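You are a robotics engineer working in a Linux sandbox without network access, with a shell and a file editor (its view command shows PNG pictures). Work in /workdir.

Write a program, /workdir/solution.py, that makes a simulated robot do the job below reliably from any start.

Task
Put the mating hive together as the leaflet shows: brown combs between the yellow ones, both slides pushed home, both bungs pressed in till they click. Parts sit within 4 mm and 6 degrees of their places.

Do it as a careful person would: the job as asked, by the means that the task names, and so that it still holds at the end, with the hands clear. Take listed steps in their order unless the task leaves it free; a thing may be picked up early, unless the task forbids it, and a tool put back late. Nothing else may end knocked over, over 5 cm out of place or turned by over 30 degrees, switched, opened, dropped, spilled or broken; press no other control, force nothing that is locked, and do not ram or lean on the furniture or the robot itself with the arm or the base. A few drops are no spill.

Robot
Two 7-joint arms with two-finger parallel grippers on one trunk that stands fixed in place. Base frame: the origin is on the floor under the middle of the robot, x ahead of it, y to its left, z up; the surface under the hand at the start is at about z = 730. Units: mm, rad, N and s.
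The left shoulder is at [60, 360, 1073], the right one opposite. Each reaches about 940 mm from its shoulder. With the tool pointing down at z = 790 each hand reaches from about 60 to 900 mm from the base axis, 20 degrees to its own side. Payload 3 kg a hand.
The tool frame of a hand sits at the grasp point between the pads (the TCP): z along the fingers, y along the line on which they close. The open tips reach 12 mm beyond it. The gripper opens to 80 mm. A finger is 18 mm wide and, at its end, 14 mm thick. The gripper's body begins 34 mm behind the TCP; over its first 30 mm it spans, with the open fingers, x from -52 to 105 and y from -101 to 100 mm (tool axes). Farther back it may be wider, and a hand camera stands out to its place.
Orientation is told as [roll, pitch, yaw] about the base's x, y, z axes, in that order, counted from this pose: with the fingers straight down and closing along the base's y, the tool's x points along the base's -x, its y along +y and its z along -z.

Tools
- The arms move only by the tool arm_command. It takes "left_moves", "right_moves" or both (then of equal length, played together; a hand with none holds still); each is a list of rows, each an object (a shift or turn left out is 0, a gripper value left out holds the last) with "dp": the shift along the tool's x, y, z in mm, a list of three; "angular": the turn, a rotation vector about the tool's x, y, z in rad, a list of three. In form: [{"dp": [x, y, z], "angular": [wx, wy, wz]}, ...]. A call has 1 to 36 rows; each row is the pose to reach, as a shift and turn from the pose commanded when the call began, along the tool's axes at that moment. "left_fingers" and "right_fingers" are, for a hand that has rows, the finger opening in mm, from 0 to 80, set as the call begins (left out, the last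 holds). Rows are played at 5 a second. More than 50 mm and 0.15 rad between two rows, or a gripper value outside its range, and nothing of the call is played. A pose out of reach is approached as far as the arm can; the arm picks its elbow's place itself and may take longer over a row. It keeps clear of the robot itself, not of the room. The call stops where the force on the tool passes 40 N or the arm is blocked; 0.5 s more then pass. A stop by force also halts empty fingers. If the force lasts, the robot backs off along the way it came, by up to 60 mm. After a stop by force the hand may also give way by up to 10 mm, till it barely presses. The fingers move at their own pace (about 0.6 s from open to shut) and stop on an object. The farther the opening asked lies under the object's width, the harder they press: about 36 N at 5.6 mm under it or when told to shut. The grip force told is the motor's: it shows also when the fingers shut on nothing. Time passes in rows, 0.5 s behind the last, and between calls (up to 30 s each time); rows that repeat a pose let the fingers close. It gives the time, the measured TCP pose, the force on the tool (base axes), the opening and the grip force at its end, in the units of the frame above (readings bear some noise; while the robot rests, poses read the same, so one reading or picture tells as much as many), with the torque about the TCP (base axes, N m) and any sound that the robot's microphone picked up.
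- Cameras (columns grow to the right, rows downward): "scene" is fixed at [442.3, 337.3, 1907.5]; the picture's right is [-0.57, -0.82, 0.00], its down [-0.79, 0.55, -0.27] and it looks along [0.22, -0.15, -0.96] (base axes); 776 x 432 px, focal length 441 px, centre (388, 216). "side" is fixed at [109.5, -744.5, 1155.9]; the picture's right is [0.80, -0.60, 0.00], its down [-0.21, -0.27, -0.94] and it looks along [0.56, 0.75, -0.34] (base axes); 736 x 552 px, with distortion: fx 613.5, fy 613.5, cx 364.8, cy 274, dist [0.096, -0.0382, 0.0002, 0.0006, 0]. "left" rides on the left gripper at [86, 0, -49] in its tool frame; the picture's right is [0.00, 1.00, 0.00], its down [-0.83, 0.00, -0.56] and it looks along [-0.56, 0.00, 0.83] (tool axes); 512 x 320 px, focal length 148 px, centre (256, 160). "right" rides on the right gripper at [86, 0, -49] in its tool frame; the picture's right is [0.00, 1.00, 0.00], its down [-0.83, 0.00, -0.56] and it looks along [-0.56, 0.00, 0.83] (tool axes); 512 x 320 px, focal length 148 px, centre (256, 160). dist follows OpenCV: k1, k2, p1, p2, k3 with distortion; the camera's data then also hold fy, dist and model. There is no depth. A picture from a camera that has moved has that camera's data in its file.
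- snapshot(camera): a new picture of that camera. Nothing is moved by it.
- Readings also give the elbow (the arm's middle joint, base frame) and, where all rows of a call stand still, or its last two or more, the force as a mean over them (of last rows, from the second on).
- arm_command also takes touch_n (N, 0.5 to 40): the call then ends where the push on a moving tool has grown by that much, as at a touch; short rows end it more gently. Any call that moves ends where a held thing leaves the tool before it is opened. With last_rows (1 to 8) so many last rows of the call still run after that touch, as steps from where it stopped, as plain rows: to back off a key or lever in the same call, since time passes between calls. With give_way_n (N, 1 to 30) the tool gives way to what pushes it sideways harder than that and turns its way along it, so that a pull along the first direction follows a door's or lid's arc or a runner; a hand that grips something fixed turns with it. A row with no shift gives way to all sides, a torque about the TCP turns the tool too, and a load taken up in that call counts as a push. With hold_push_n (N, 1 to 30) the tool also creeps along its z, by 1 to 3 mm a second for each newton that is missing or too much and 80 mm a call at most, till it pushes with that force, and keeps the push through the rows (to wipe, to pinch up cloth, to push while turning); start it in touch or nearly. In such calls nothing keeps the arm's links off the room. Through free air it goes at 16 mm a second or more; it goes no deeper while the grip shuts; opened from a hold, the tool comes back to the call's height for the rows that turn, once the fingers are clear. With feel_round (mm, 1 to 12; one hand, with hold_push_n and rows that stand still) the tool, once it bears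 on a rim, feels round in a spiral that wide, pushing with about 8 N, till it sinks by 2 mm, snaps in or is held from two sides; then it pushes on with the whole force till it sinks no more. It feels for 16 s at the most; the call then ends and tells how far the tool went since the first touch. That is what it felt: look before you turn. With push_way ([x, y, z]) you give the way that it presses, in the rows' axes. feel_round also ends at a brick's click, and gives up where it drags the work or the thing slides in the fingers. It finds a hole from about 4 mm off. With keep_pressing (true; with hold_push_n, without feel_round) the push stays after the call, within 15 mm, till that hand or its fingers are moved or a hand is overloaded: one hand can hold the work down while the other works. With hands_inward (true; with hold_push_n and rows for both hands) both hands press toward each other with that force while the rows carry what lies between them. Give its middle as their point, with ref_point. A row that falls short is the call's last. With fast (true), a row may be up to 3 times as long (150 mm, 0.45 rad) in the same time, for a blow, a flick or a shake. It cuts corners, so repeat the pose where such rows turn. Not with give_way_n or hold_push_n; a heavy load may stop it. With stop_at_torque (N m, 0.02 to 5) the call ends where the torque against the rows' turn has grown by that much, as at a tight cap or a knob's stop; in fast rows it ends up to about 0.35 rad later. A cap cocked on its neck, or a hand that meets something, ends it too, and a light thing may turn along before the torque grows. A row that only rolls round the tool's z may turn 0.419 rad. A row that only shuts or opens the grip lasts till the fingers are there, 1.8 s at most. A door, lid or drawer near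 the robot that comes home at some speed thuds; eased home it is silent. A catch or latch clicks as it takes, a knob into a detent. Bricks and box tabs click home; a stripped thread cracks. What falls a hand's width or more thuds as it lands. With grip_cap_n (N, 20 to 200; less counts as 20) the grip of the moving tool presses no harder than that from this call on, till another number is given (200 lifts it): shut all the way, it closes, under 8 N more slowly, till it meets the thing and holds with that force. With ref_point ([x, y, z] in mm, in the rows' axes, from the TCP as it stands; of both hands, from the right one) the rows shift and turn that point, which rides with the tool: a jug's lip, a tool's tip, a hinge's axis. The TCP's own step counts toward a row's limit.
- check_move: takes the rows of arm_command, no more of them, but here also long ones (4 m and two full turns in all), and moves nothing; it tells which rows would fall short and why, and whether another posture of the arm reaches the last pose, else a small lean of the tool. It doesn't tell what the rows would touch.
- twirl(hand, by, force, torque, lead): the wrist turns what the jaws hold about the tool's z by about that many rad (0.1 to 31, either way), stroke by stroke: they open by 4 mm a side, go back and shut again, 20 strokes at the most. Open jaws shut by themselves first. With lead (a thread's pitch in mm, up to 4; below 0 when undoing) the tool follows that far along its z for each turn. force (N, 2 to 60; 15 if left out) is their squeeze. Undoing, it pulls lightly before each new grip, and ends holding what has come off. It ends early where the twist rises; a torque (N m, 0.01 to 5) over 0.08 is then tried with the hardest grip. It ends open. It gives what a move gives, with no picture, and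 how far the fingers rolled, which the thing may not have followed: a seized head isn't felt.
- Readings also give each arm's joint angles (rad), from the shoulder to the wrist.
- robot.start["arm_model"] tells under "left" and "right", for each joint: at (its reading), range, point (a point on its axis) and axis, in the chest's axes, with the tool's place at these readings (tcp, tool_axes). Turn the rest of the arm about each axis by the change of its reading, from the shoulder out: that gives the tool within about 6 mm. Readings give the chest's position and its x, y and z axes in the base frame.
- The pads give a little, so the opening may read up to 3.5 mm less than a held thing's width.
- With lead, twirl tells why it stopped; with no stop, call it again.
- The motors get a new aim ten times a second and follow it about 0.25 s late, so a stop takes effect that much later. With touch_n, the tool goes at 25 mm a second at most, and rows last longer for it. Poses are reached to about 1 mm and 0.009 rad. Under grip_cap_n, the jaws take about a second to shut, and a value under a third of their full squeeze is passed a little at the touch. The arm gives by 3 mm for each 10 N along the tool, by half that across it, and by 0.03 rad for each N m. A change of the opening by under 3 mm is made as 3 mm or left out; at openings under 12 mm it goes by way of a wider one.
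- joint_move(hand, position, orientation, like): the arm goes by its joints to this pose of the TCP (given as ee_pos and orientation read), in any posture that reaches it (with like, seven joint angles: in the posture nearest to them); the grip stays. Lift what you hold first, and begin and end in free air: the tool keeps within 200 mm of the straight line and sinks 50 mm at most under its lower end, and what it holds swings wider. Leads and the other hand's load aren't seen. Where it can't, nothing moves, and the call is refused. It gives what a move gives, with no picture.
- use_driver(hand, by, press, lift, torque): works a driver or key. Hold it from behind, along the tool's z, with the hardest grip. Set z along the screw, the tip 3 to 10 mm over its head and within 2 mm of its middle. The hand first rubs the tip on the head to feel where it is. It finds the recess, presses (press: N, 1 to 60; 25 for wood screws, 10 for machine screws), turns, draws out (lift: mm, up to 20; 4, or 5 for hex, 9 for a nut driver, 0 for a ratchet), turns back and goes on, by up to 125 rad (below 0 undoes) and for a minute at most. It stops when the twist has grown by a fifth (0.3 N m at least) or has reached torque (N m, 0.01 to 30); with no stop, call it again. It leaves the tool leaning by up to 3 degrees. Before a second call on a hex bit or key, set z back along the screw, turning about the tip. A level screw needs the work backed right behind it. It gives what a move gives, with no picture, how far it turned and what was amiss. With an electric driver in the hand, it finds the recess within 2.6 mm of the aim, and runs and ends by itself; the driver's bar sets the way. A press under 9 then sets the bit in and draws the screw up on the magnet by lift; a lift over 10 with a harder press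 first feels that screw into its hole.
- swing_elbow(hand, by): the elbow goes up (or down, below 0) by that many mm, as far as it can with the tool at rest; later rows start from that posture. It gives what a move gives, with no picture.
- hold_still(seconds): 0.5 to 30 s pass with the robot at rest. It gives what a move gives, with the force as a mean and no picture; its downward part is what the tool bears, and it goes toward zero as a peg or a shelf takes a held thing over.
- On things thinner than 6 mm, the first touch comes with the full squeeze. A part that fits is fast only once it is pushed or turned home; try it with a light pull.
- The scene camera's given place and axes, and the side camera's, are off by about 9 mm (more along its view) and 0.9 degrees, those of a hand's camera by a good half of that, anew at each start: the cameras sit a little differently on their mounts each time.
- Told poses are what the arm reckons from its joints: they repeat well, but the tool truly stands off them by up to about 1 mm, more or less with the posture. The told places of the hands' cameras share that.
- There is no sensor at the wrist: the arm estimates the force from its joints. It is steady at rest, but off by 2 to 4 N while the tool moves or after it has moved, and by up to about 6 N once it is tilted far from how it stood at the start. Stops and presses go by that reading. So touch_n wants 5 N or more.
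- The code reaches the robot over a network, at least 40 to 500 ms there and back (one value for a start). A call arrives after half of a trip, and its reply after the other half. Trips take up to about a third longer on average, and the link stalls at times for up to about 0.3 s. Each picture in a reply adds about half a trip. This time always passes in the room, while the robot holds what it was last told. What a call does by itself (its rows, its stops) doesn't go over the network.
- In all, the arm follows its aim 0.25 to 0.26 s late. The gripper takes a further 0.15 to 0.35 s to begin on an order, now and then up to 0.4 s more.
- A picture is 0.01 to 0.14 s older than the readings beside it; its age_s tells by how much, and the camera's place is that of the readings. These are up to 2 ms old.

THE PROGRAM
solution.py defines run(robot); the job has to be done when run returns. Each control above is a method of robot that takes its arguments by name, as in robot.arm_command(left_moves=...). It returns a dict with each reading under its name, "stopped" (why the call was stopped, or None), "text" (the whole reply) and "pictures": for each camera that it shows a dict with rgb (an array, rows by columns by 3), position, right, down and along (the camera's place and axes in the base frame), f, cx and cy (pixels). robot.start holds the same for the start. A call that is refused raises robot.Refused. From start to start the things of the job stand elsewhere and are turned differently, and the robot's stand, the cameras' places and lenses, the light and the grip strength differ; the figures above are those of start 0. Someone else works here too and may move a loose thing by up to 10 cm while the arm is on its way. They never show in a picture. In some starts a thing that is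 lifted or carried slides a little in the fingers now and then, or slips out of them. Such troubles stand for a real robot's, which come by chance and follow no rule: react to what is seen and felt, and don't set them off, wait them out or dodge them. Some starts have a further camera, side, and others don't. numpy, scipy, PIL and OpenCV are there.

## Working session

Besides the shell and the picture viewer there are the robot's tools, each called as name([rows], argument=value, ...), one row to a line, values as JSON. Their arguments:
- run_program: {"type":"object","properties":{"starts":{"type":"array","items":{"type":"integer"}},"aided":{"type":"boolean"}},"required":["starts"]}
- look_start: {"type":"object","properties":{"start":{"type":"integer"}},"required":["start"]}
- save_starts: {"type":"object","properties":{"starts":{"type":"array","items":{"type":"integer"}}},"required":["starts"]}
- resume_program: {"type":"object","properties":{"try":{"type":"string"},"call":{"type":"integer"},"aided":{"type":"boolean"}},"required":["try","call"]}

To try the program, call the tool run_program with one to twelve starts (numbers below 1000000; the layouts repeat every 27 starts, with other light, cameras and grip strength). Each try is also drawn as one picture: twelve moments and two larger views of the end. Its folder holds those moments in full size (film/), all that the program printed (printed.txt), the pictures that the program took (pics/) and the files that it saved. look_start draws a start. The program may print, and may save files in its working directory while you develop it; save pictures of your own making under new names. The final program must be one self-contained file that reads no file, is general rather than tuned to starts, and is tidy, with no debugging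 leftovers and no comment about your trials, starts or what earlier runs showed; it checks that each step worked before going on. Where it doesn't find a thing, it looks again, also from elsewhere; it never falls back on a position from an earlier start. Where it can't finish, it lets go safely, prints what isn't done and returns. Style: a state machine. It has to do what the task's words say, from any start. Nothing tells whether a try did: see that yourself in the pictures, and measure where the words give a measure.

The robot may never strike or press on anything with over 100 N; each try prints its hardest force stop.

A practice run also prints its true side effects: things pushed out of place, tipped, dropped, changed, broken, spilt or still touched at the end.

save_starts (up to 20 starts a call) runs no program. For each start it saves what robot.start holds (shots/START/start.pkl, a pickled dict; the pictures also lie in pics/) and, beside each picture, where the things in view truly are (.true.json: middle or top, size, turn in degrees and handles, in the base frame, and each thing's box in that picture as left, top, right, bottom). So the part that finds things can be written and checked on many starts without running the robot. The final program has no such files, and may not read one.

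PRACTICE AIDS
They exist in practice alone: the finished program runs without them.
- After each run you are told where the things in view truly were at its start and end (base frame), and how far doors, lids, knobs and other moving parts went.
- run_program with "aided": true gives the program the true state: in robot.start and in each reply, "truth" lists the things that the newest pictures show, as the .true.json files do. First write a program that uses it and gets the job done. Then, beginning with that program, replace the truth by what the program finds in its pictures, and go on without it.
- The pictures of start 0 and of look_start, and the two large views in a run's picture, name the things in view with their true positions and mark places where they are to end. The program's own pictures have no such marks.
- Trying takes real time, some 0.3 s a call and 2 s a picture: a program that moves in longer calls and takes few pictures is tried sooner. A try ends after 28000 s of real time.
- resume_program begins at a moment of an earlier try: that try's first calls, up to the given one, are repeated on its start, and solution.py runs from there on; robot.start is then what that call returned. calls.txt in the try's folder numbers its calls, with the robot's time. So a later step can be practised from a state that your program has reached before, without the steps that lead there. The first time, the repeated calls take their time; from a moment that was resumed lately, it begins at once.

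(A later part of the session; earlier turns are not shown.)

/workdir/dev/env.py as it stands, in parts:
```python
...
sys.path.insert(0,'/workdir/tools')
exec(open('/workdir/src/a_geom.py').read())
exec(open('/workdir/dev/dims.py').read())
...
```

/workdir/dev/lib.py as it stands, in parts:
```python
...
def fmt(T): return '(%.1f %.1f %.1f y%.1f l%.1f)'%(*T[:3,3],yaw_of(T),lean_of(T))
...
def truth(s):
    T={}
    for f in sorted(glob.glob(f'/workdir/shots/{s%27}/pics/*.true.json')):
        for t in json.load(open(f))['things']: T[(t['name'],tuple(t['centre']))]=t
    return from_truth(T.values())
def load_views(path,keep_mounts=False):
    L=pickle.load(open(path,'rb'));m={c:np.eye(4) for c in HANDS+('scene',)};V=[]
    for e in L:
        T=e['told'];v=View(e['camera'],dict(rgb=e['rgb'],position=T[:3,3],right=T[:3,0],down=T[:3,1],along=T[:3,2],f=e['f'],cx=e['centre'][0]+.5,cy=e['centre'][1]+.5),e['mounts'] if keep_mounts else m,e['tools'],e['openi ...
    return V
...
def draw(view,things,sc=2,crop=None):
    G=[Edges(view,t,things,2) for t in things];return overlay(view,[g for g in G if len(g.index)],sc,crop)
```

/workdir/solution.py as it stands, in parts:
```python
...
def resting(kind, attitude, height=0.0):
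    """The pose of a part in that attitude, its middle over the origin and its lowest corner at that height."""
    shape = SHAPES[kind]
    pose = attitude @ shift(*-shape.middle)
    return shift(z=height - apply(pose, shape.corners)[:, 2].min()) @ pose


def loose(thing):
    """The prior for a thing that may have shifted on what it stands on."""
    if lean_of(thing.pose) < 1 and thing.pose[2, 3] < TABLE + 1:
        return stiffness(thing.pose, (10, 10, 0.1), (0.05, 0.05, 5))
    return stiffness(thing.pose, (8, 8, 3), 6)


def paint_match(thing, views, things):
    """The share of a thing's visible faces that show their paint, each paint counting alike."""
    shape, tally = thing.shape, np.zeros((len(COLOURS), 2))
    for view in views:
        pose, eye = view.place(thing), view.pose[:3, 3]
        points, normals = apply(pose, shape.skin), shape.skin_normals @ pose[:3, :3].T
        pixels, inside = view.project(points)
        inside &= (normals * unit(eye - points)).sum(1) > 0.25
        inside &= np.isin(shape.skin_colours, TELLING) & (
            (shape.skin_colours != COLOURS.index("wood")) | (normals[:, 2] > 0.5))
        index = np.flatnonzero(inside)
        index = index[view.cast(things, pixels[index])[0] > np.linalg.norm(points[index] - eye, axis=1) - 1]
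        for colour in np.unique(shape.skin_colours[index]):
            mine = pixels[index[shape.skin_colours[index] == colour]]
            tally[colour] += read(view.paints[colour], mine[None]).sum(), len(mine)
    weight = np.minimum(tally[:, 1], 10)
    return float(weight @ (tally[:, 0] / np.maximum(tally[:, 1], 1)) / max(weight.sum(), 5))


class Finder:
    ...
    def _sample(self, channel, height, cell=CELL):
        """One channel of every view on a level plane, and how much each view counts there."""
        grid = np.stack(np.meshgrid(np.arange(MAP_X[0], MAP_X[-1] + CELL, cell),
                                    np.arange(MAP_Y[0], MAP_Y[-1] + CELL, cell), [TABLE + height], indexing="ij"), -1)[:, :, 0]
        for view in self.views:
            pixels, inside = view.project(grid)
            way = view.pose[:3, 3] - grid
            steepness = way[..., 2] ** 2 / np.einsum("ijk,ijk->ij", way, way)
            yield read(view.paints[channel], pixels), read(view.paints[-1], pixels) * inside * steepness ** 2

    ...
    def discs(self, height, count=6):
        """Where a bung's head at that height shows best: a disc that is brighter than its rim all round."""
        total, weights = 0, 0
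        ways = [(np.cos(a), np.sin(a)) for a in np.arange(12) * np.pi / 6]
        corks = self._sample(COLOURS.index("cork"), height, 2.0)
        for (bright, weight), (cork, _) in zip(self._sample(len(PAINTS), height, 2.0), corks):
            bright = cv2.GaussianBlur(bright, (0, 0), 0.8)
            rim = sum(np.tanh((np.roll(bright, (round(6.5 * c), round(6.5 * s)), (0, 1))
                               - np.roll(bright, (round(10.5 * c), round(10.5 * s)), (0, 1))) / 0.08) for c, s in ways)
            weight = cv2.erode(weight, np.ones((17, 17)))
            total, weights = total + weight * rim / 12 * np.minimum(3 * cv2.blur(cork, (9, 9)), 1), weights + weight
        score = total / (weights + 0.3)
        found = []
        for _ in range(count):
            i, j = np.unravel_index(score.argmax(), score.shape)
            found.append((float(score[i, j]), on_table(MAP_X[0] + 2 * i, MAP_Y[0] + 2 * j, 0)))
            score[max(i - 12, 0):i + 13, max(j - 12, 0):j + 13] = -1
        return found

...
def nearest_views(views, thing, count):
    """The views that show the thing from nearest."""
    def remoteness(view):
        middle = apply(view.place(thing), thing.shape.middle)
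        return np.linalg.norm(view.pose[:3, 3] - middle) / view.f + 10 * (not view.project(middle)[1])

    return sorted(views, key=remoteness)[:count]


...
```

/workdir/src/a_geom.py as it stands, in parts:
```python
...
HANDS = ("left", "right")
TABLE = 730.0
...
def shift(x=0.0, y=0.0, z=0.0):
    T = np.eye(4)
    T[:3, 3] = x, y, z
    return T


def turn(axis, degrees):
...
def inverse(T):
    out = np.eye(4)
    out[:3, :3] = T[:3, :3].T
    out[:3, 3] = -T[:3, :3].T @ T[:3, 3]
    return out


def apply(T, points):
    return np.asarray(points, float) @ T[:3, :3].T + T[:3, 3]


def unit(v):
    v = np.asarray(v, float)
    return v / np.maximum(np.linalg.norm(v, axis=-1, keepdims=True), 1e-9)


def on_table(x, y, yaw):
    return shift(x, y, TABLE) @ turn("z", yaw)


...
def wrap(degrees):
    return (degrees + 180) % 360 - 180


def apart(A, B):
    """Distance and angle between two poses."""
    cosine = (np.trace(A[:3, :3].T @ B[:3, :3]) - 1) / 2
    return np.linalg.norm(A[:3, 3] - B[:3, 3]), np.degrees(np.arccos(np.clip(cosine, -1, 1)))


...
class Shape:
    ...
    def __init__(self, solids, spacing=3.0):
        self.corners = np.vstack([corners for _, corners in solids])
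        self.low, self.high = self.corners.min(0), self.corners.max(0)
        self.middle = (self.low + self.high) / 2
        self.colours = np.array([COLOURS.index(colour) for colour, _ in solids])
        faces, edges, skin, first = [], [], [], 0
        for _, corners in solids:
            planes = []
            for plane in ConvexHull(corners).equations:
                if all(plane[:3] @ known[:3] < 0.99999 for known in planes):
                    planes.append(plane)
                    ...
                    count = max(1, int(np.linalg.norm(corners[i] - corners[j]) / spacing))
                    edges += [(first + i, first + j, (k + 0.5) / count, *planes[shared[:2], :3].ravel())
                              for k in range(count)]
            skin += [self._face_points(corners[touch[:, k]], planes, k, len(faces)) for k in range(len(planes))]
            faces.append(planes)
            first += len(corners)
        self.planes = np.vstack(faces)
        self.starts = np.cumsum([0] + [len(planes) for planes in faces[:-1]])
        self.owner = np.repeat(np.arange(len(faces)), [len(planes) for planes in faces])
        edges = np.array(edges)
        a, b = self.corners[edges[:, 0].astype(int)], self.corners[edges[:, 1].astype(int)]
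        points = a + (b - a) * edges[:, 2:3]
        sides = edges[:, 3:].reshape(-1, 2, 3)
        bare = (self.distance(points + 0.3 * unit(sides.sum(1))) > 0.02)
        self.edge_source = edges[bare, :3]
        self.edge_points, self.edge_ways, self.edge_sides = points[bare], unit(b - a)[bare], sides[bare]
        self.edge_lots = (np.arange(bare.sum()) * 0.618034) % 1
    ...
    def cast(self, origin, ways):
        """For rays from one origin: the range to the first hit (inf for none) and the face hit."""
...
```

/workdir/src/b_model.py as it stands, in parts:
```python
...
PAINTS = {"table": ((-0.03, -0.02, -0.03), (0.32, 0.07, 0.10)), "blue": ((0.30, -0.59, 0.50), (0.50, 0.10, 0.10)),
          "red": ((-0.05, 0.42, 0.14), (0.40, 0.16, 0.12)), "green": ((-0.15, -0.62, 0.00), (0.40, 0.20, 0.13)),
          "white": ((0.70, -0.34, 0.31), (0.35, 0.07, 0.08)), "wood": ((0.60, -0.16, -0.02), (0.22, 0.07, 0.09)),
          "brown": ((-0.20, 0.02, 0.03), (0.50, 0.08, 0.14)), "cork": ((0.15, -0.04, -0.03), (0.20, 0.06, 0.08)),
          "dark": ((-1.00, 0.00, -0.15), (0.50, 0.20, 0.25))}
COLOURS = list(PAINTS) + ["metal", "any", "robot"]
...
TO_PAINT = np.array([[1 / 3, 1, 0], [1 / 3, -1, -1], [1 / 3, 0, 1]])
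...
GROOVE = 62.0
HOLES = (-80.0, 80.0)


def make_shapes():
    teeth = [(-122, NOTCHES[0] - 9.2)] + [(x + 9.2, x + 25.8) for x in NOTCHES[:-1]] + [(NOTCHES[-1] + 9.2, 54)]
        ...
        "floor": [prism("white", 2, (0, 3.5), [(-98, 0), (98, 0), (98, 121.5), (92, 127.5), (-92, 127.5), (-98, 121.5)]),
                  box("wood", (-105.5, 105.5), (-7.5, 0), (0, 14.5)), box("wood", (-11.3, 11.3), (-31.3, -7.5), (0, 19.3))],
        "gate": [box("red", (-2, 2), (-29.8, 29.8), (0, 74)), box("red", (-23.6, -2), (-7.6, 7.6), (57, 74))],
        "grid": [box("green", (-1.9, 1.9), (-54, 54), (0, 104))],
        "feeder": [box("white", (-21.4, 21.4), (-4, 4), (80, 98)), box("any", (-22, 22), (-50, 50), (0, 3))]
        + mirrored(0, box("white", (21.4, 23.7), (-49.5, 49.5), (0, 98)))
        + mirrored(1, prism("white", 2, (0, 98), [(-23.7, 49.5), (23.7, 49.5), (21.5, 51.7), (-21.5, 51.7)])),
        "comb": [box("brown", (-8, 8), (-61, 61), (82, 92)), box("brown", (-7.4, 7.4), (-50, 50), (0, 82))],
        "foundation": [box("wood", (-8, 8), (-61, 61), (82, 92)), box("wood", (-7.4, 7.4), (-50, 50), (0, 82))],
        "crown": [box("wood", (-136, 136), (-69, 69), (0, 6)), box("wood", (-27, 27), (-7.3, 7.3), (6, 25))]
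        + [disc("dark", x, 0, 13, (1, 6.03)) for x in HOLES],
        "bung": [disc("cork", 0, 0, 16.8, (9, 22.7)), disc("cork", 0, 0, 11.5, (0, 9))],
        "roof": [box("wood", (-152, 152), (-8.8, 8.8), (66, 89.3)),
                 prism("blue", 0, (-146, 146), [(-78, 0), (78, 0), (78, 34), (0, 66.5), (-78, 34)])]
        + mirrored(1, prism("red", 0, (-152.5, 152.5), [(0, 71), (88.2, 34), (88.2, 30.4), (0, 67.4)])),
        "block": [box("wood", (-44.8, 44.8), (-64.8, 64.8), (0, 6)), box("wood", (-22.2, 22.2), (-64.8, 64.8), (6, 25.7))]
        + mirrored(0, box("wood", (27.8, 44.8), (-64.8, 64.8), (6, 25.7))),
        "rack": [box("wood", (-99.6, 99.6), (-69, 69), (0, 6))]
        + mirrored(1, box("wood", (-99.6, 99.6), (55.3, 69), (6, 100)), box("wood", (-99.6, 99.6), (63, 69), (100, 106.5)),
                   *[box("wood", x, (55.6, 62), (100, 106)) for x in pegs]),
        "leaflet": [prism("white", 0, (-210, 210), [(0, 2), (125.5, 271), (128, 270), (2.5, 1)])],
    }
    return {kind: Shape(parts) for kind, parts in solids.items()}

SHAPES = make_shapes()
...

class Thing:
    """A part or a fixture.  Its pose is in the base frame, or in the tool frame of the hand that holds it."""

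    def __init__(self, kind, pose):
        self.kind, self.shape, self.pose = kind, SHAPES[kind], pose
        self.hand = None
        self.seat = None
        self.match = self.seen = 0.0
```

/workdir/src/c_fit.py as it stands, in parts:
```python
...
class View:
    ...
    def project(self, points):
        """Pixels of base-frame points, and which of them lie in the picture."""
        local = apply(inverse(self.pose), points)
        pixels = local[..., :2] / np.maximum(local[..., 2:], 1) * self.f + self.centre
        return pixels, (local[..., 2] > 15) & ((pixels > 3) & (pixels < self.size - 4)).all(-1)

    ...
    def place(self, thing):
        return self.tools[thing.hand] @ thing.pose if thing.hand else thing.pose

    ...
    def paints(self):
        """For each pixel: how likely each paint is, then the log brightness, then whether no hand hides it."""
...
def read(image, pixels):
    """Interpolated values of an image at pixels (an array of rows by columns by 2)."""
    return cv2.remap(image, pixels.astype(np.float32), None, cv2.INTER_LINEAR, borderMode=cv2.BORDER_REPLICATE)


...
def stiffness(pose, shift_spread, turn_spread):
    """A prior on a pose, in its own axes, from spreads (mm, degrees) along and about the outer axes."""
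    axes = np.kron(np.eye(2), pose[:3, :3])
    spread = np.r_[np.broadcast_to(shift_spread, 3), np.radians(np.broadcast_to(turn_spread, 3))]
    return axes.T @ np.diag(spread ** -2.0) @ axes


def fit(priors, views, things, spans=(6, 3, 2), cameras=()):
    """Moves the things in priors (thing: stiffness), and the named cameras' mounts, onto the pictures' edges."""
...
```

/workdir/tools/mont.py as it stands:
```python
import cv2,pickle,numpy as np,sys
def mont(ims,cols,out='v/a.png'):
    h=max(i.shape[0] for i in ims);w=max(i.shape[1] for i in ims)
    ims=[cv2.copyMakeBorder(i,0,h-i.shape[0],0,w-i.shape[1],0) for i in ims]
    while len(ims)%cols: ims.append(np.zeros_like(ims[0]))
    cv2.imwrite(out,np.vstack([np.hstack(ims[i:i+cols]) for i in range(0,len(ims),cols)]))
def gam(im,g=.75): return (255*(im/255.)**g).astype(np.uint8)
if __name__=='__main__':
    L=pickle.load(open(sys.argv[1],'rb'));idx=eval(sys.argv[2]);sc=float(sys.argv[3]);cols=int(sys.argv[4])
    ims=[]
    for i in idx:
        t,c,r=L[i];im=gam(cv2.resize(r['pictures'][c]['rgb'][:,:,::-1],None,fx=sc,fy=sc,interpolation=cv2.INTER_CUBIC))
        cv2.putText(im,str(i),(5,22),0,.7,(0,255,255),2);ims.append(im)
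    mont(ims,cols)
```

```bash
cd /workdir
python3 - <<'EOF'
s=open('src/b_model.py').read()
s=s[:s.index('class Thing:')]+'''class Thing:
    """A part or a fixture.  Its pose is in the base frame, or in the tool frame of the hand that holds it."""

    def __init__(self, kind, pose, rests=False):
        self.kind, self.shape, self.pose = kind, SHAPES[kind], pose
        self.rests = rests
        self.hand = self.host = None
        self.match = self.seen = self.paint = 0.0

    @property
    def middle(self):
        return apply(self.pose, self.shape.middle)
'''
s=s.replace('''        self.owner = np.repeat''','''        self.owner = np.repeat''')
open('src/b_model.py','w').write(s)
s=open('src/a_geom.py').read()
s=s.replace('''        self.corners = np.vstack([corners for _, corners in solids])
''','''        self.solids = [corners for _, corners in solids]
        self.corners = np.vstack(self.solids)
''')
open('src/a_geom.py','w').write(s)
EOF
cat > src/d_find.py <<'EOF'


# ------------------------------------------------------------------- finding

CELL = 4.0
MAP_X, MAP_Y = np.arange(440, 1240, CELL), np.arange(-800, 800, CELL)
TELLING = [COLOURS.index(name) for name in ("blue", "red", "green", "white", "wood", "brown")]
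MAIN_PAINT = {"body": "blue", "roof": "red", "gate": "red", "grid": "green", "floor": "white", "feeder": "white",
              "leaflet": "white", "crown": "wood", "rack": "wood", "block": "wood", "foundation": "wood", "comb": "brown"}
HALF_TURN = turn("z", 180)


def resting(kind, attitude, height=0.0):
    """The pose of a part in that attitude, its middle over the origin and its lowest corner at that height."""
    shape = SHAPES[kind]
    pose = attitude @ shift(*-shape.middle)
    return shift(z=height - apply(pose, shape.corners)[:, 2].min()) @ pose


def about(point, rotation):
    return shift(*point) @ rotation @ shift(*-np.asarray(point, float))


def loose(thing):
    """The prior for a thing that may have shifted on what it stands on."""
    if thing.rests:
        return stiffness(thing.pose, (10, 10, 0.05), (0.03, 0.03, 5))
    if thing.host:
        return stiffness(thing.pose, (2, 2, 1), 1.5)
    return stiffness(thing.pose, (8, 8, 4), 8)


def paint_match(thing, views, things):
    """The share of a thing's visible faces that show their paint, each paint counting alike."""
    shape, tally = thing.shape, np.zeros((len(COLOURS), 2))
    for view in views:
        pose, eye = view.place(thing), view.pose[:3, 3]
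        points, normals = apply(pose, shape.skin), shape.skin_normals @ pose[:3, :3].T
        pixels, inside = view.project(points)
        inside &= (normals * unit(eye - points)).sum(1) > 0.25
        inside &= np.isin(shape.skin_colours, TELLING) & (
            (shape.skin_colours != COLOURS.index("wood")) | (normals[:, 2] > 0.5))
        index = np.flatnonzero(inside)
        index = index[view.cast(things, pixels[index])[0] > np.linalg.norm(points[index] - eye, axis=1) - 1]
        for colour in np.unique(shape.skin_colours[index]):
            mine = pixels[index[shape.skin_colours[index] == colour]]
            tally[colour] += read(view.paints[colour], mine[None]).sum(), len(mine)
    weight = np.minimum(tally[:, 1], 10)
    return float(weight @ (tally[:, 0] / np.maximum(tally[:, 1], 1)) / max(weight.sum(), 5))


def nearest_views(views, thing, count):
    """The views that show the thing from nearest."""
    def remoteness(view):
        middle = apply(view.place(thing), thing.shape.middle)
        return np.linalg.norm(view.pose[:3, 3] - middle) / view.f + 10 * (not view.project(middle)[1])

    return sorted(views, key=remoteness)[:count]


class Finder:
    """Searches the bench for things, leaving out what the things already known account for."""

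    def __init__(self, views, known=()):
        self.views, self.known, self.layers = views, [], {}
        self.open = [view.paints[-1].copy() for view in views]
        for thing in known:
            self.account_for(thing)

    def account_for(self, thing):
        self.known.append(thing)
        self.layers = {}
        for view, mask in zip(self.views, self.open):
            for corners in thing.shape.solids:
                points = apply(view.place(thing), corners)
                if apply(inverse(view.pose), points)[:, 2].min() > 5:
                    outline = cv2.convexHull(np.clip(view.project(points)[0], -9999, 9999).round().astype(np.int32))
                    cv2.fillConvexPoly(mask, outline, 0)
                    cv2.polylines(mask, [outline], True, 0, 3)

    def _sample(self, channel, height, cell=CELL):
        """One channel of every view on a level plane, and how much each view counts there."""
        axes = [np.arange(axis[0], axis[-1] + CELL, cell) for axis in (MAP_X, MAP_Y)]
        grid = np.stack(np.meshgrid(*axes, [TABLE + height], indexing="ij"), -1)[:, :, 0]
        for view, mask in zip(self.views, self.open):
            pixels, inside = view.project(grid)
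            way = view.pose[:3, 3] - grid
            steepness = way[..., 2] ** 2 / np.einsum("ijk,ijk->ij", way, way)
            yield read(view.paints[channel], pixels), read(mask, pixels) * inside * steepness ** 2

    def _layer(self, colour, height):
        key = colour, 8 * round(height / 8)
        if key not in self.layers:
            samples = list(self._sample(*key))
            layer = sum(value * weight for value, weight in samples) / (sum(weight for _, weight in samples) + 0.02)
            self.layers[key] = np.pad(layer.astype(np.float32), 70)
        return self.layers[key]

    @staticmethod
    def _template(shape, rest, colour):
        """Points that should show the paint (weight over zero), and points round them that shouldn't."""
        def topmost(points):
            ways = unit(points - [0, 0, 1e4])
            reach, face = shape.cast(apply(inverse(rest), [0, 0, 1e4]), ways @ rest[:3, :3])
            return 1e4 + reach * ways[:, 2], np.where(np.isfinite(reach), shape.colours[shape.owner[face]], -1)

        points = apply(rest, shape.skin)
        on_top = (shape.skin_normals @ rest[2, :3] > 0.3) & (topmost(points)[0] < points[:, 2] + 1)
        groups = [(points[on_top & (shape.skin_colours == colour)], 1.0)]
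        if COLOURS[colour] != "wood":
            groups.append((points[shape.skin_colours == colour], 1.0))
        template = []
        for inner, weight in groups:
            outer = np.vstack([inner + step for step in ((11, 0, 0), (-11, 0, 0), (0, 11, 0), (0, -11, 0))])
            outer = outer[(topmost(outer)[1] != colour) | (topmost(outer)[0] < outer[:, 2] - 50)]
            for group, sign in ((inner, 1), (outer, -0.8)):
                group = group[np.random.default_rng(0).permutation(len(group))[:60]]
                template += [(*point, sign / len(group) / len(groups)) for point in group]
        return np.array(template)

    def guesses(self, kind, rest, near=None, count=2):
        """The poses, with their scores, at which the thing's main paint shows best."""
        colour = COLOURS.index(MAIN_PAINT[kind])
        template = self._template(SHAPES[kind], rest, colour)
        layers = [self._layer(colour, z) for z in template[:, 2]]
        radius = np.hypot(template[:, 0], template[:, 1]).max()
        yaws = np.linspace(-180, 180, 4 * int(np.clip(radius / 6, 6, 24)), endpoint=False)
        scores = np.zeros((len(yaws), len(MAP_X), len(MAP_Y)), np.float32)
        for score, yaw in zip(scores, yaws):
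            cells = np.round(apply(turn("z", yaw), template[:, :3])[:, :2] / CELL).astype(int) + 70
            for (i, j), layer, weight in zip(cells, layers, template[:, 3].astype(np.float32)):
                score += weight * layer[i:i + len(MAP_X), j:j + len(MAP_Y)]
        if near is not None:
            scores[:, np.hypot(MAP_X[:, None] - near[0], MAP_Y - near[1]) > near[2]] = -1
        found = []
        for _ in range(count):
            k, i, j = np.unravel_index(scores.argmax(), scores.shape)
            found.append((float(scores[k, i, j]), on_table(MAP_X[i], MAP_Y[j], yaws[k]) @ rest))
            scores[abs(wrap(yaws - yaws[k])) < 40, max(i - 6, 0):i + 7, max(j - 6, 0):j + 7] = -1
        return found

    def discs(self, height, count=6):
        """Where a bung's head at that height shows best: a disc that is brighter than its rim all round."""
        total, weights = 0, 0
        ways = [(np.cos(a), np.sin(a)) for a in np.arange(12) * np.pi / 6]
        corks = self._sample(COLOURS.index("cork"), height, 2.0)
        for (bright, weight), (cork, _) in zip(self._sample(len(PAINTS), height, 2.0), corks):
            bright = cv2.GaussianBlur(bright, (0, 0), 0.8)
            rim = sum(np.tanh((np.roll(bright, (round(6.5 * c), round(6.5 * s)), (0, 1))
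                               - np.roll(bright, (round(10.5 * c), round(10.5 * s)), (0, 1))) / 0.08) for c, s in ways)
            weight = cv2.erode(weight, np.ones((17, 17)))
            total, weights = total + weight * rim / 12 * np.minimum(3 * cv2.blur(cork, (9, 9)), 1), weights + weight
        score = total / (weights + 0.3)
        found = []
        for _ in range(count):
            i, j = np.unravel_index(score.argmax(), score.shape)
            found.append((float(score[i, j]), on_table(MAP_X[0] + 2 * i, MAP_Y[0] + 2 * j, 0)))
            score[max(i - 12, 0):i + 13, max(j - 12, 0):j + 13] = -1
        return found

    def best(self, candidates):
        """The candidate that holds best once it is fitted, or None if none holds."""
        for thing in candidates:
            views = nearest_views(self.views, thing, 5)
            fit({thing: loose(thing)}, views, self.known + [thing], spans=(6, 3))
            thing.paint = paint_match(thing, views, self.known + [thing])
        return max((thing for thing in candidates if thing.match > 0.3 and thing.paint > 0.4), default=None,
                   key=lambda thing: thing.match * thing.paint * thing.seen ** 0.15)

    def standing(self, kind, attitude=np.eye(4), near=None, count=2):
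        """Candidates for a thing that rests on the bench in that attitude."""
        guesses = self.guesses(kind, resting(kind, attitude), near, count)
        return [Thing(kind, pose, rests=True) for score, pose in guesses if score > max(0.6 * guesses[0][0], 0.08)]
EOF
cat > dev/t_find.py <<'EOF'
exec(open('/workdir/dev/lib.py').read())
def err(t,TR):
    return min((round(float(np.linalg.norm(t.middle-u.middle)),1),round(float(min(apart(t.pose,u.pose@f)[1] for f in([np.eye(4)] if t.kind in('body','floor','gate') else [np.eye(4),HALF_TURN]))))) for u in TR if u.kind==t.kind) if any(u.kind==t.kind for u in TR) else fmt(t.pose)
IM=[]
for d in sys.argv[1:]:
    s=int(d.split('start')[1]);V=load_views(d+'/views.pkl')[:10];TR=truth(s);F=Finder(V);t0=time.time();out=[]
    for kind in('roof','body','leaflet','floor','crown','feeder','rack','block'):
        C=F.standing(kind)
        if kind=='body': C=C[:1]+[Thing(kind,C[0].pose@HALF_TURN,True)]+C[1:]
        if kind=='leaflet': print(fmt(C[0].pose))
        t=F.best(C)
        out.append((kind,t and (err(t,TR),round(float(t.match),2),round(t.paint,2))))
        if t:F.account_for(t)
        if kind=='leaflet': IM.append(draw(V[4],C[:1],.8))
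    print(s,out,round(time.time()-t0,1))
mont(IM,4)
EOF
python3 dev/t_find.py runs/006_start* runs/014_start{28,29,34} 
```

```text
(964.1 388.2 729.0 y-93.8 l0.0)
17 [('roof', ((4.5, 0), 0.67, 0.8)), ('body', ((4.1, 1), 0.55, 0.54)), ('leaflet', None), ('floor', ((1.9, 0), 0.67, 0.75)), ('crown', ((5.1, 0), 0.66, 0.79)), ('feeder', ((3.0, 0), 0.63, 0.67)), ('rack', None), ('block', None)] 8.2
(912.0 404.0 729.0 y-90.0 l0.0)
3 [('roof', ((6.8, 0), 0.61, 0.59)), ('body', ((2.5, 0), 0.55, 0.56)), ('leaflet', None), ('floor', ((3.4, 0), 0.7, 0.84)), ('crown', ((3.8, 0), 0.75, 0.77)), ('feeder', ((8.4, 0), 0.51, 0.82)), ('rack', None), ('block', None)] 8.6
(941.2 292.5 729.0 y-101.2 l0.0)
5 [('roof', ((5.9, 0), 0.68, 0.73)), ('body', ((2.4, 0), 0.61, 0.8)), ('leaflet', None), ('floor', ((3.5, 0), 0.64, 0.75)), ('crown', ((11.6, 1), 0.53, 0.65)), ('feeder', ((4.2, 0), 0.52, 0.74)), ('rack', None), ('block', None)] 8.0
(940.1 384.2 729.0 y-93.8 l0.0)
28 [('roof', ((5.2, 0), 0.57, 0.55)), ('body', ((7.0, 1), 0.6, 0.45)), ('leaflet', ('(917.2 357.3 729.0 y-75.2 l0.0)', 0.3, 0.61)), ('floor', ((1.7, 0), 0.63, 0.72)), ('crown', ((3.7, 1), 0.72, 0.86)), ('feeder', ((6.6, 0), 0.6, 0.77)), ('rack', None), ('block', None)] 7.6
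(944.1 351.8 729.0 y-86.2 l0.0)
29 [('roof', ((11.3, 0), 0.51, 0.69)), ('body', ((2.3, 0), 0.64, 0.62)), ('leaflet', ('(952.3 338.1 729.0 y-79.9 l0.0)', 0.33, 0.69)), ('floor', ((2.9, 0), 0.73, 0.8)), ('crown', ((6.4, 0), 0.66, 0.86)), ('feeder', ((6.8, 0), 0.5, 0.62)), ('rack', None), ('block', None)] 7.9
(957.2 387.5 729.0 y-78.8 l0.0)
34 [('roof', ((1.7, 1), 0.7, 0.64)), ('body', ((8.7, 1), 0.52, 0.47)), ('leaflet', ('(969.6 381.5 729.0 y-74.5 l0.0)', 0.4, 0.73)), ('floor', ((9.3, 0), 0.55, 0.74)), ('crown', ((8.0, 1), 0.51, 0.85)), ('feeder', ((2.8, 2), 0.65, 0.83)), ('rack', None), ('block', None)] 8.1
```

```bash
cd /workdir && cat > dev/t_find.py <<'EOF'
exec(open('/workdir/dev/lib.py').read())
def err(t,TR):
    return min((round(float(np.linalg.norm(t.middle-u.middle)),1),round(float(min(apart(t.pose,u.pose@f)[1] for f in([np.eye(4)] if t.kind in('body','floor','gate') else [np.eye(4),HALF_TURN]))))) for u in TR if u.kind==t.kind) if any(u.kind==t.kind for u in TR) else fmt(t.pose)
IM=[]
for d in sys.argv[1:]:
    s=int(d.split('start')[1]);V=load_views(d+'/views.pkl')[:10];TR=truth(s);F=Finder(V);t0=time.time();out=[]
    for kind in('roof','body','floor','crown','feeder'):
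        C=F.standing(kind)
        if kind=='body': C=C[:1]+[Thing(kind,C[0].pose@HALF_TURN,True)]+C[1:]
        t=F.best(C)
        if t:F.account_for(t)
    K=F.known;fit({t:loose(t) for t in K},V,K,spans=(6,4,2),cameras=HANDS)
    print(s,[(t.kind,err(t,TR),round(float(t.match),2)) for t in K]);F=Finder(V,K)
    for kind in('leaflet','rack','block'):
        C=F.standing(kind);e0=[err(c,TR) for c in C];t=F.best(C)
        print('   ',kind,e0,[(err(c,TR),round(float(c.match),2),round(c.paint,2)) for c in C])
        if kind=='leaflet': IM.extend([draw(V[4],C[:1],1.4),draw(V[8],C[:1],1.4)])
        F.account_for(t or C[0])
mont(IM[:4],2)
EOF
python3 dev/t_find.py runs/006_start{3,5} runs/014_start{28,29,34} 
```

```text
3 [('roof', (0.6, 0), 0.76), ('body', (0.9, 1), 0.68), ('floor', (0.5, 0), 0.78), ('crown', (0.6, 0), 0.78), ('feeder', (1.9, 1), 0.72)]
    leaflet ['(916.1 399.8 729.0 y-86.2 l0.0)', '(909.2 351.5 729.0 y-78.8 l0.0)'] [('(931.2 406.4 729.0 y-85.0 l0.0)', 0.25, 0.78), ('(912.9 351.5 729.0 y-79.3 l0.0)', 0.21, 0.67)]
    rack [(557.1, 28), (37.2, 78)] [((565.7, 27), 0.23, 0.13), ((36.7, 77), 0.2, 0.2)]
    block [(304.9, 86), (368.2, 86)] [((307.8, 87), 0.31, 0.24), ((370.0, 87), 0.22, 0.2)]
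5 [('roof', (0.6, 0), 0.74), ('body', (0.5, 0), 0.68), ('floor', (0.7, 0), 0.78), ('crown', (1.4, 0), 0.75), ('feeder', (0.9, 0), 0.72)]
    leaflet ['(950.2 308.6 729.0 y-105.0 l0.0)', '(949.2 332.5 729.0 y-101.2 l0.0)'] [('(962.1 299.0 729.0 y-108.2 l0.0)', 0.73, 0.82), ('(960.9 330.2 729.0 y-102.8 l0.0)', 0.26, 0.75)]
    rack [(48.1, 14), (420.2, 5)] [((48.5, 12), 0.3, 0.13), ((419.7, 5), 0.24, 0.26)]
    block [(81.3, 6), (79.1, 8)] [((83.0, 2), 0.37, 0.16), ((82.5, 8), 0.36, 0.15)]
28 [('roof', (0.7, 0), 0.73), ('body', (0.4, 0), 0.68), ('floor', (1.2, 0), 0.79), ('crown', (1.9, 1), 0.79), ('feeder', (0.3, 0), 0.73)]
    leaflet ['(936.1 388.2 729.0 y-93.8 l0.0)', '(880.9 343.5 729.0 y-67.5 l0.0)'] [('(936.7 387.8 729.0 y-96.5 l0.0)', 0.28, 0.69), ('(885.1 347.5 729.0 y-67.5 l0.0)', 0.29, 0.56)]
    rack [(398.3, 18), (328.7, 13)] [((393.2, 19), 0.24, 0.3), ((328.2, 15), 0.26, 0.33)]
    block [(660.6, 79), (669.0, 11)] [((657.0, 79), 0.27, 0.33), ((672.8, 15), 0.22, 0.33)]
29 [('roof', (1.2, 0), 0.78), ('body', (1.3, 0), 0.72), ('floor', (1.0, 0), 0.8), ('crown', (1.0, 1), 0.8), ('feeder', (0.1, 0), 0.73)]
    leaflet ['(944.0 364.0 729.0 y-90.0 l0.0)', '(906.6 315.7 729.0 y-63.8 l0.0)'] [('(948.5 363.9 729.0 y-91.4 l0.0)', 0.3, 0.71), ('(908.8 320.4 729.0 y-65.5 l0.0)', 0.31, 0.59)]
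    rack [(303.1, 2), (292.8, 2)] [((300.6, 3), 0.26, 0.32), ((301.5, 2), 0.29, 0.32)]
    block [(50.2, 80), (59.0, 80)] [((48.8, 80), 0.26, 0.14), ((57.2, 80), 0.21, 0.14)]
34 [('roof', (0.5, 0), 0.73), ('body', (0.9, 0), 0.69), ('floor', (0.5, 0), 0.76), ('crown', (0.7, 0), 0.79), ('feeder', (0.8, 0), 0.71)]
    leaflet ['(960.5 395.6 729.0 y-82.5 l0.0)', '(936.9 371.5 729.0 y-67.5 l0.0)'] [('(965.8 391.2 729.0 y-81.1 l0.0)', 0.21, 0.73), ('(940.6 374.5 729.0 y-66.7 l0.0)', 0.34, 0.65)]
    rack [(344.5, 4), (259.4, 0)] [((342.6, 5), 0.25, 0.36), ((256.7, 0), 0.23, 0.37)]
    block [(887.9, 75), (617.7, 22)] [((898.5, 75), 0.34, 0.2), ((618.9, 22), 0.24, 0.33)]
```

View /workdir/v/a.png

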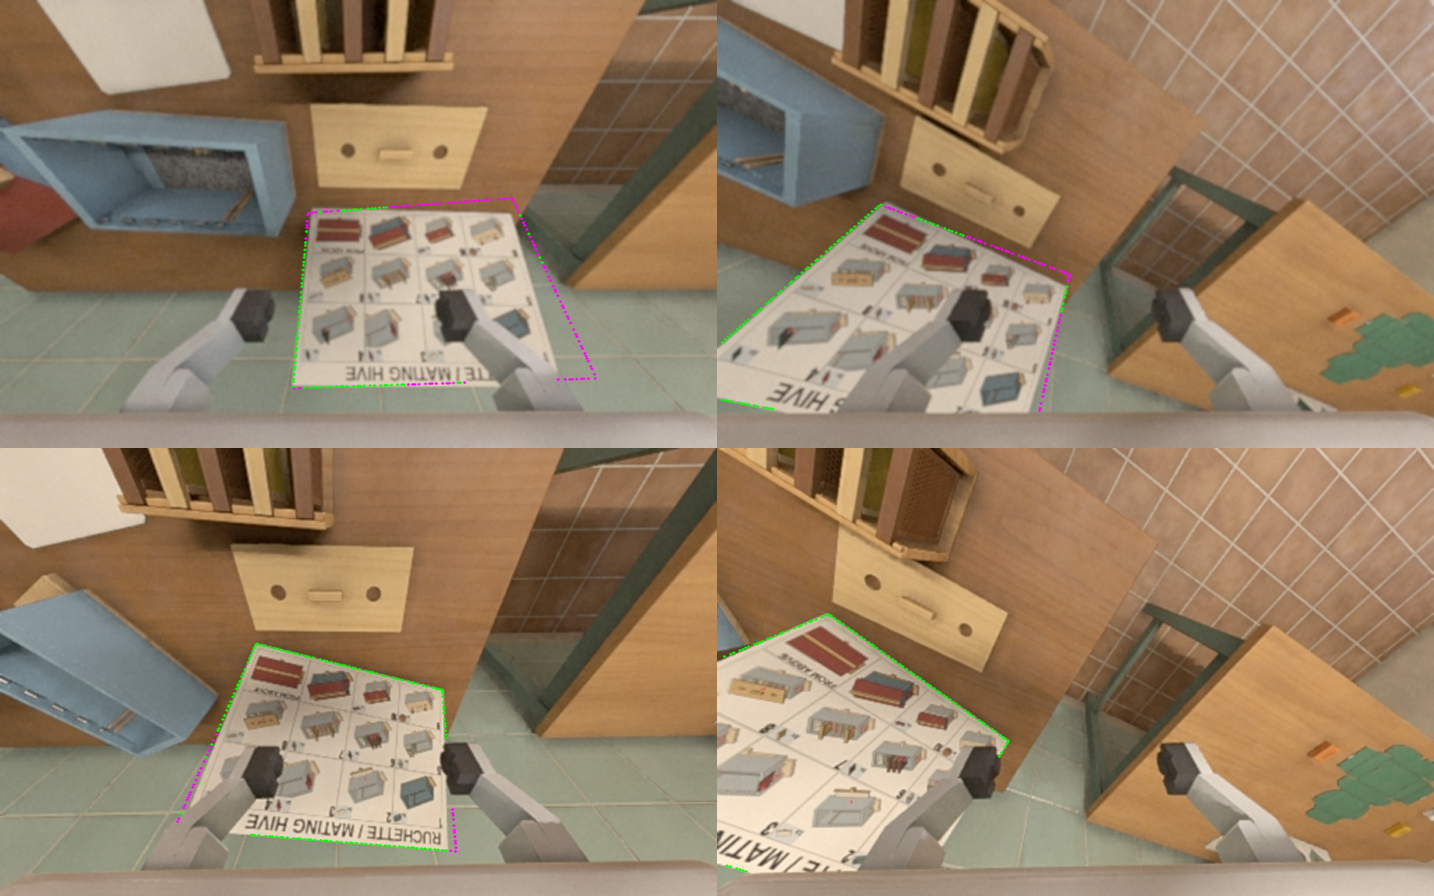

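```bash
cd /workdir && cat > dev/col2.py <<'EOF'
exec(open('/workdir/dev/lib.py').read())
for d in sys.argv[1:]:
    s=int(d.split('start')[1]);V=load_views(d+'/views.pkl')[:10];TR=truth(s)
    for t in TR: t.rests=t.kind in('body','roof','crown','feeder','rack','block','floor','bung')
    fit({t:loose(t) for t in TR},V,TR,spans=(6,4,2),cameras=HANDS);out={}
    for v in V:
        logs=np.log(v.rgb+6)@TO_PAINT.astype('f4');px=np.stack(np.meshgrid(np.arange(2,510,3.),np.arange(2,318,3.)),-1);c=v.cast(TR,px.reshape(-1,2))[1]
        typ=np.median(read(logs,px).reshape(-1,3)[c==0],0)
        for t in TR:
            if t.kind not in('rack','block','foundation','comb','crown'):continue
            P=apply(t.pose,t.shape.skin[(t.shape.skin_normals[:,2]>.9)&(t.shape.skin[:,2]>5.5+15*(t.kind!='crown'))]);p,i=v.project(P);i&=v.cast(TR,p)[0]>np.linalg.norm(P-v.pose[:3,3],axis=1)-1
            if i.any(): out.setdefault(t.kind,[]).append(read(logs,p[i][None])[0]-typ)
    print(s,' '.join('%s %s~%s'%(k[:5],np.median(np.vstack(o),0).round(2),np.round(np.subtract(*np.percentile(np.vstack(o),[84,16],0))/2,2)) for k,o in out.items() if k in('rack','block','foundation')))
EOF
python3 dev/col2.py runs/006_start{3,5,17} runs/014_start{28,29,34,36,37,38} 
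```

```text
3 found [ 0.7  -0.15  0.04]~[0.27 0.06 0.16] block [ 0.3  -0.06  0.01]~[0.23 0.03 0.06] rack [ 0.52 -0.07 -0.02]~[0.26 0.06 0.13]
5 found [ 0.58 -0.15  0.04]~[0.16 0.01 0.04] rack [ 0.38 -0.08 -0.01]~[0.18 0.02 0.04] block [ 0.25 -0.05 -0.01]~[0.26 0.03 0.05]
17 found [ 0.66 -0.14  0.04]~[0.16 0.02 0.06] rack [ 0.49 -0.06 -0.  ]~[0.14 0.02 0.05] block [ 0.33 -0.06 -0.01]~[0.21 0.03 0.08]
28 found [ 0.81 -0.15  0.06]~[0.28 0.04 0.12] block [ 0.2  -0.05  0.01]~[0.27 0.05 0.11] rack [ 0.62 -0.07  0.02]~[0.26 0.03 0.09]
29 found [ 0.77 -0.15  0.06]~[0.27 0.05 0.13] block [ 0.31 -0.06  0.02]~[0.27 0.03 0.06] rack [ 0.63 -0.08  0.01]~[0.22 0.03 0.08]
34 found [ 0.77 -0.15  0.06]~[0.25 0.03 0.07] rack [ 0.57 -0.06  0.01]~[0.26 0.03 0.06] block [ 0.19 -0.05 -0.01]~[0.27 0.04 0.08]
36 found [ 0.59 -0.16  0.07]~[0.13 0.01 0.02] rack [ 0.43 -0.08  0.  ]~[0.15 0.01 0.04] block [ 0.18 -0.05 -0.03]~[0.29 0.04 0.05]
37 found [ 0.81 -0.16  0.07]~[0.29 0.05 0.14] block [ 0.28 -0.06  0.01]~[0.26 0.04 0.07] rack [ 0.64 -0.09  0.02]~[0.29 0.04 0.11]
38 found [ 0.8  -0.15  0.05]~[0.33 0.05 0.14] rack [ 0.64 -0.07  0.01]~[0.29 0.04 0.1 ] block [ 0.37 -0.06 -0.01]~[0.28 0.04 0.1 ]
```

```bash
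cd /workdir && python3 - <<'EOF'
s=open('src/b_model.py').read()
s=s.replace('''          "dark": ((-1.00''','''          "pine": ((0.40, -0.07, 0.00), (0.25, 0.04, 0.07)), "dark": ((-1.00''')
a=s.index('"block": [');b=s.index('"leaflet":')
s=s[:a]+s[a:b].replace('"wood"','"pine"')+s[b:]
s=s.replace('HOLES = (-80.0, 80.0)\n','HOLES = (-80.0, 80.0)\nRACK_SLOTS = [shift(x, 0, 18) for x in (-80, -40, 0, 40, 80)]\nBLOCK_SLOTS = [shift(x, 0, 6) for x in (-25, 25)]\n')
s=s.replace("def __init__(self, kind, pose, rests=False):","def __init__(self, kind, pose, rests=False, host=None):").replace('''        self.rests = rests
        self.hand = self.host = None
''','''        self.rests, self.host, self.hand = rests, host, None
''')
open('src/b_model.py','w').write(s)
s=open('src/d_find.py').read()
s=s.replace('''"leaflet": "white", "crown": "wood", "rack": "wood", "block": "wood", "foundation": "wood", "comb": "brown"}''','''"leaflet": "white", "crown": "wood", "foundation": "wood", "comb": "brown"}''')
s=s.replace('''    return float(weight @ (tally[:, 0] / np.maximum(tally[:, 1], 1)) / max(weight.sum(), 5))''','''    return float((weight @ (tally[:, 0] / np.maximum(tally[:, 1], 1)) + 0.5) / (weight.sum() + 1))''')
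s=s.replace('''    def _sample(self, channel, height, cell=CELL):
        """One channel of every view on a level plane, and how much each view counts there."""''','''    def _sample(self, channel, height, cell=CELL, fill=1):
        """One channel of every view on a level plane, with gaps up to fill px closed, and how much each view counts."""''')
s=s.replace('''            yield read(view.paints[channel], pixels), read''','''            image = cv2.morphologyEx(view.paints[channel], cv2.MORPH_CLOSE, np.ones((fill, fill)))
            yield read(image, pixels), read''')
s=s.replace('''    def _layer(self, colour, height):
        key = colour, 8 * round(height / 8)
''','''    def _layer(self, colour, height, fill):
        step = 8 if fill == 1 else 16
        key = colour, step * round(height / step), CELL, fill
''')
s=s.replace("layers = [self._layer(colour, z) for z in template[:, 2]]",'layers = [self._layer(colour, z, 21 if kind == "leaflet" else 1) for z in template[:, 2]]')
a=s.index('    def best(self, candidates)')
s=s[:a]+'''    def best(self, candidates, spans=(6, 3)):
        """The candidate that holds best once it is fitted, or None if none holds."""
        for thing in candidates:
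            views = nearest_views(self.views, thing, 5)
            fit({thing: loose(thing)}, views, self.known + [thing], spans)
            thing.paint = paint_match(thing, views, self.known + [thing])
        return max((thing for thing in candidates if thing.match > 0.3 and thing.paint > 0.3), default=None,
                   key=lambda thing: thing.match * thing.paint ** 0.5 * thing.seen ** 0.15 * (1 + 0.1 * thing.rests))

    def candidates(self, kind, attitude=np.eye(4), height=0.0, near=None, count=2):
        """Things of that kind and attitude, at the places where their paint shows best."""
        guesses = self.guesses(kind, resting(kind, attitude, height), near, count)
        return [Thing(kind, pose, rests=height == 0) for score, pose in guesses if score > max(0.6 * guesses[0][0], 0.08)]

    def find(self, kind, near=None):
        """One thing of that kind that isn't known yet, or None."""
        if kind == "bung":
            spots = [pose for score, pose in self.discs(22.7) if score > 0.5]
            return self.best([Thing(kind, pose, rests=True) for pose in spots
                              if near is None or np.hypot(*(pose[:2, 3] - near[:2])) < near[2]][:3], spans=(3, 2))
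        if kind in ("rack", "block"):
            guest, slots = ("foundation", RACK_SLOTS) if kind == "rack" else ("grid", BLOCK_SLOTS)
            guests = self.candidates(guest, height=slots[0][2, 3], near=near, count=1)
            return self.best([Thing(kind, guest.pose @ inverse(slot), rests=True) for guest in guests for slot in slots])
        if kind == "gate":
            found = [thing for angle in GATE_RESTS for thing in self.candidates(kind, turn("y", angle), near=near, count=4)]
            found += [thing for angle in (-45, 45) for thing in self.candidates(kind, turn("y", angle), 0.5, near)]
            return self.best(found + self.slotted(kind), spans=(5, 3, 2))
        if kind == "grid":
            return self.best(self.slotted(kind))
        found = self.candidates(kind, near=near, count=3 if kind == "leaflet" else 2)
        if kind == "body":
            found += [Thing(kind, thing.pose @ HALF_TURN, rests=True) for thing in found[:1]]
        return self.best(found, spans=(12, 6, 3) if kind == "leaflet" else (6, 3))

    def slotted(self, kind):
        """Candidates for a thin part that stands in the slotted block."""
        return [Thing(kind, block.pose @ slot @ flip, host=block) for block in self.known if block.kind == "block"
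                for slot in BLOCK_SLOTS for flip in (np.eye(4), HALF_TURN)[:1 + (kind == "gate")]]

    def frames(self, rack):
        """The five frames in the rack: the two palest are the yellow ones."""
        frames = [Thing("foundation", rack.pose @ slot, host=rack) for slot in RACK_SLOTS]
        frames.sort(key=lambda one: paint_match(one, nearest_views(self.views, one, 4), self.known + frames[:0] + [one]))
        return [Thing("comb", one.pose, host=rack) for one in frames[:3]] + frames[3:]
'''
s=s.replace("self.known + frames[:0] + [one]","self.known + [one]")
s=s.replace('HALF_TURN = turn("z", 180)\n','HALF_TURN = turn("z", 180)\nGATE_RESTS = (90.0, -69.0)\n')
open('src/d_find.py','w').write(s)
EOF
cat > dev/t_find.py <<'EOF'
exec(open('/workdir/dev/lib.py').read())
def err(t,TR):
    return min((round(float(np.linalg.norm(t.middle-u.middle)),1),round(float(min(apart(t.pose,u.pose@f)[1] for f in([np.eye(4)] if t.kind in('body','floor','gate') else [np.eye(4),HALF_TURN]))))*(t.kind!='bung')) for u in TR if u.kind==t.kind) if any(u.kind==t.kind for u in TR) else (0,0)
for d in sys.argv[1:]:
    s=int(d.split('start')[1]);V=load_views(d+'/views.pkl')[:10];TR=truth(s);F=Finder(V);t0=time.time();out=[]
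    for kind in('roof','body','floor','crown','feeder'):
        t=F.find(kind)
        if t:F.account_for(t)
        else:out.append('NO '+kind)
    K=F.known;fit({t:loose(t) for t in K},V,K,spans=(6,4,2),cameras=HANDS);F=Finder(V,K)
    for kind in('leaflet','rack','block','grid','gate','bung','bung'):
        t=F.find(kind)
        if t:
            if kind=='rack':
                for f in F.frames(t):F.account_for(f)
            F.account_for(t)
        else:out.append('NO '+kind)
    print(s,out,' '.join('%s%s%.2f/%.2f'%(t.kind[:4],'!%s'%(err(t,TR),) if err(t,TR)[0]>2.5 or err(t,TR)[1]>2 else ':',t.match,t.paint) for t in F.known if t.match or err(t,TR)[0]>3),round(time.time()-t0),flush=True)
EOF
(python3 dev/t_find.py runs/006_start* runs/014_start{28,29,34} > v/o1.txt 2>&1 &  python3 dev/t_find.py runs/014_start{36,37,38,41,47,50,53} > v/o2.txt 2>&1; wait); sleep 3; cat v/o1.txt v/o2.txt
```

```text
17 [] roof:0.77/0.79 body:0.71/0.53 floo:0.77/0.74 crow:0.81/0.77 feed:0.72/0.65 leaf:0.69/0.78 rack:0.64/0.50 bloc:0.70/0.50 grid:0.69/0.71 gate:0.72/0.87 bung:0.70/0.50 bung:0.66/0.50 13
3 [] roof:0.76/0.59 body:0.68/0.56 floo:0.78/0.82 crow:0.78/0.74 feed:0.72/0.79 leaf:0.63/0.79 rack:0.56/0.50 bloc:0.62/0.50 grid:0.73/0.71 gate:0.63/0.90 bung:0.74/0.50 bung:0.65/0.50 14
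5 [] roof:0.74/0.72 body:0.68/0.79 floo:0.78/0.73 crow:0.75/0.64 feed:0.72/0.72 leaf:0.73/0.79 rack:0.59/0.50 bloc:0.67/0.50 grid:0.74/0.75 gate:0.73/0.54 bung:0.60/0.50 bung:0.63/0.50 14
28 [] roof:0.73/0.55 body:0.68/0.46 floo:0.79/0.71 crow:0.79/0.83 feed:0.73/0.75 leaf:0.70/0.78 rack:0.63/0.50 bloc:0.64/0.50 grid:0.78/0.72 gate!(0.4, 3)0.77/0.64 bung:0.70/0.50 bung:0.71/0.50 14
29 [] roof:0.78/0.69 body:0.72/0.62 floo:0.80/0.79 crow:0.80/0.83 feed:0.73/0.61 leaf:0.68/0.77 rack:0.61/0.50 bloc:0.64/0.50 grid:0.78/0.65 gate:0.74/0.50 bung:0.71/0.50 bung:0.75/0.50 14
34 [] roof:0.73/0.64 body:0.69/0.47 floo:0.76/0.73 crow:0.79/0.82 feed:0.71/0.80 leaf:0.66/0.78 rack:0.59/0.50 bloc:0.65/0.50 grid:0.77/0.71 gate!(0.9, 3)0.76/0.63 bung:0.64/0.50 bung:0.63/0.50 14
36 [] roof:0.75/0.64 body:0.71/0.45 floo:0.80/0.69 crow:0.77/0.74 feed:0.72/0.69 leaf:0.35/0.75 rack:0.54/0.50 bloc:0.65/0.50 grid:0.79/0.76 gate:0.78/0.52 bung:0.73/0.50 bung:0.65/0.50 13
37 [] roof:0.76/0.75 body:0.68/0.44 floo:0.78/0.65 crow:0.80/0.75 feed:0.71/0.73 leaf:0.64/0.78 rack:0.56/0.50 bloc:0.61/0.50 grid:0.78/0.77 gate!(0.5, 3)0.78/0.62 bung:0.75/0.50 bung:0.71/0.50 14
38 ['NO feeder'] roof:0.78/0.65 body:0.72/0.69 floo:0.76/0.79 crow:0.82/0.80 leaf:0.65/0.77 rack:0.60/0.50 bloc:0.71/0.50 grid:0.82/0.50 gate!(2.7, 4)0.75/0.80 bung:0.75/0.50 bung:0.60/0.50 14
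41 [] roof:0.78/0.75 body!(35.2, 180)0.62/0.45 floo:0.83/0.82 crow:0.81/0.86 feed:0.78/0.78 leaf:0.69/0.77 rack:0.69/0.50 bloc:0.73/0.50 grid:0.80/0.42 gate:0.77/0.86 bung:0.79/0.50 bung:0.67/0.50 14
47 [] roof:0.76/0.58 body:0.69/0.63 floo:0.82/0.78 crow:0.82/0.84 feed:0.74/0.81 leaf:0.73/0.78 rack:0.69/0.50 bloc:0.71/0.50 grid:0.77/0.69 gate:0.80/0.48 bung:0.78/0.50 bung:0.64/0.50 14
50 [] roof:0.75/0.61 body:0.72/0.59 floo:0.81/0.80 crow:0.80/0.79 feed:0.75/0.73 leaf:0.67/0.78 comb!(4.2, 1)0.00/0.00 comb!(4.3, 1)0.00/0.00 comb!(5.8, 1)0.00/0.00 foun!(5.4, 1)0.00/0.00 foun!(4.5, 1)0.00/0.00 rack!(4.3, 1)0.39/0.50 bloc:0.60/0.50 grid:0.76/0.68 gate!(1.7, 139)0.64/0.84 bung:0.72/0.50 bung:0.69/0.50 14
53 [] roof:0.78/0.79 body:0.68/0.45 floo:0.75/0.73 crow:0.76/0.70 feed:0.75/0.66 leaf:0.77/0.77 rack:0.61/0.50 bloc:0.68/0.50 grid:0.77/0.64 gate:0.75/0.59 bung:0.80/0.50 bung:0.74/0.50 12
```

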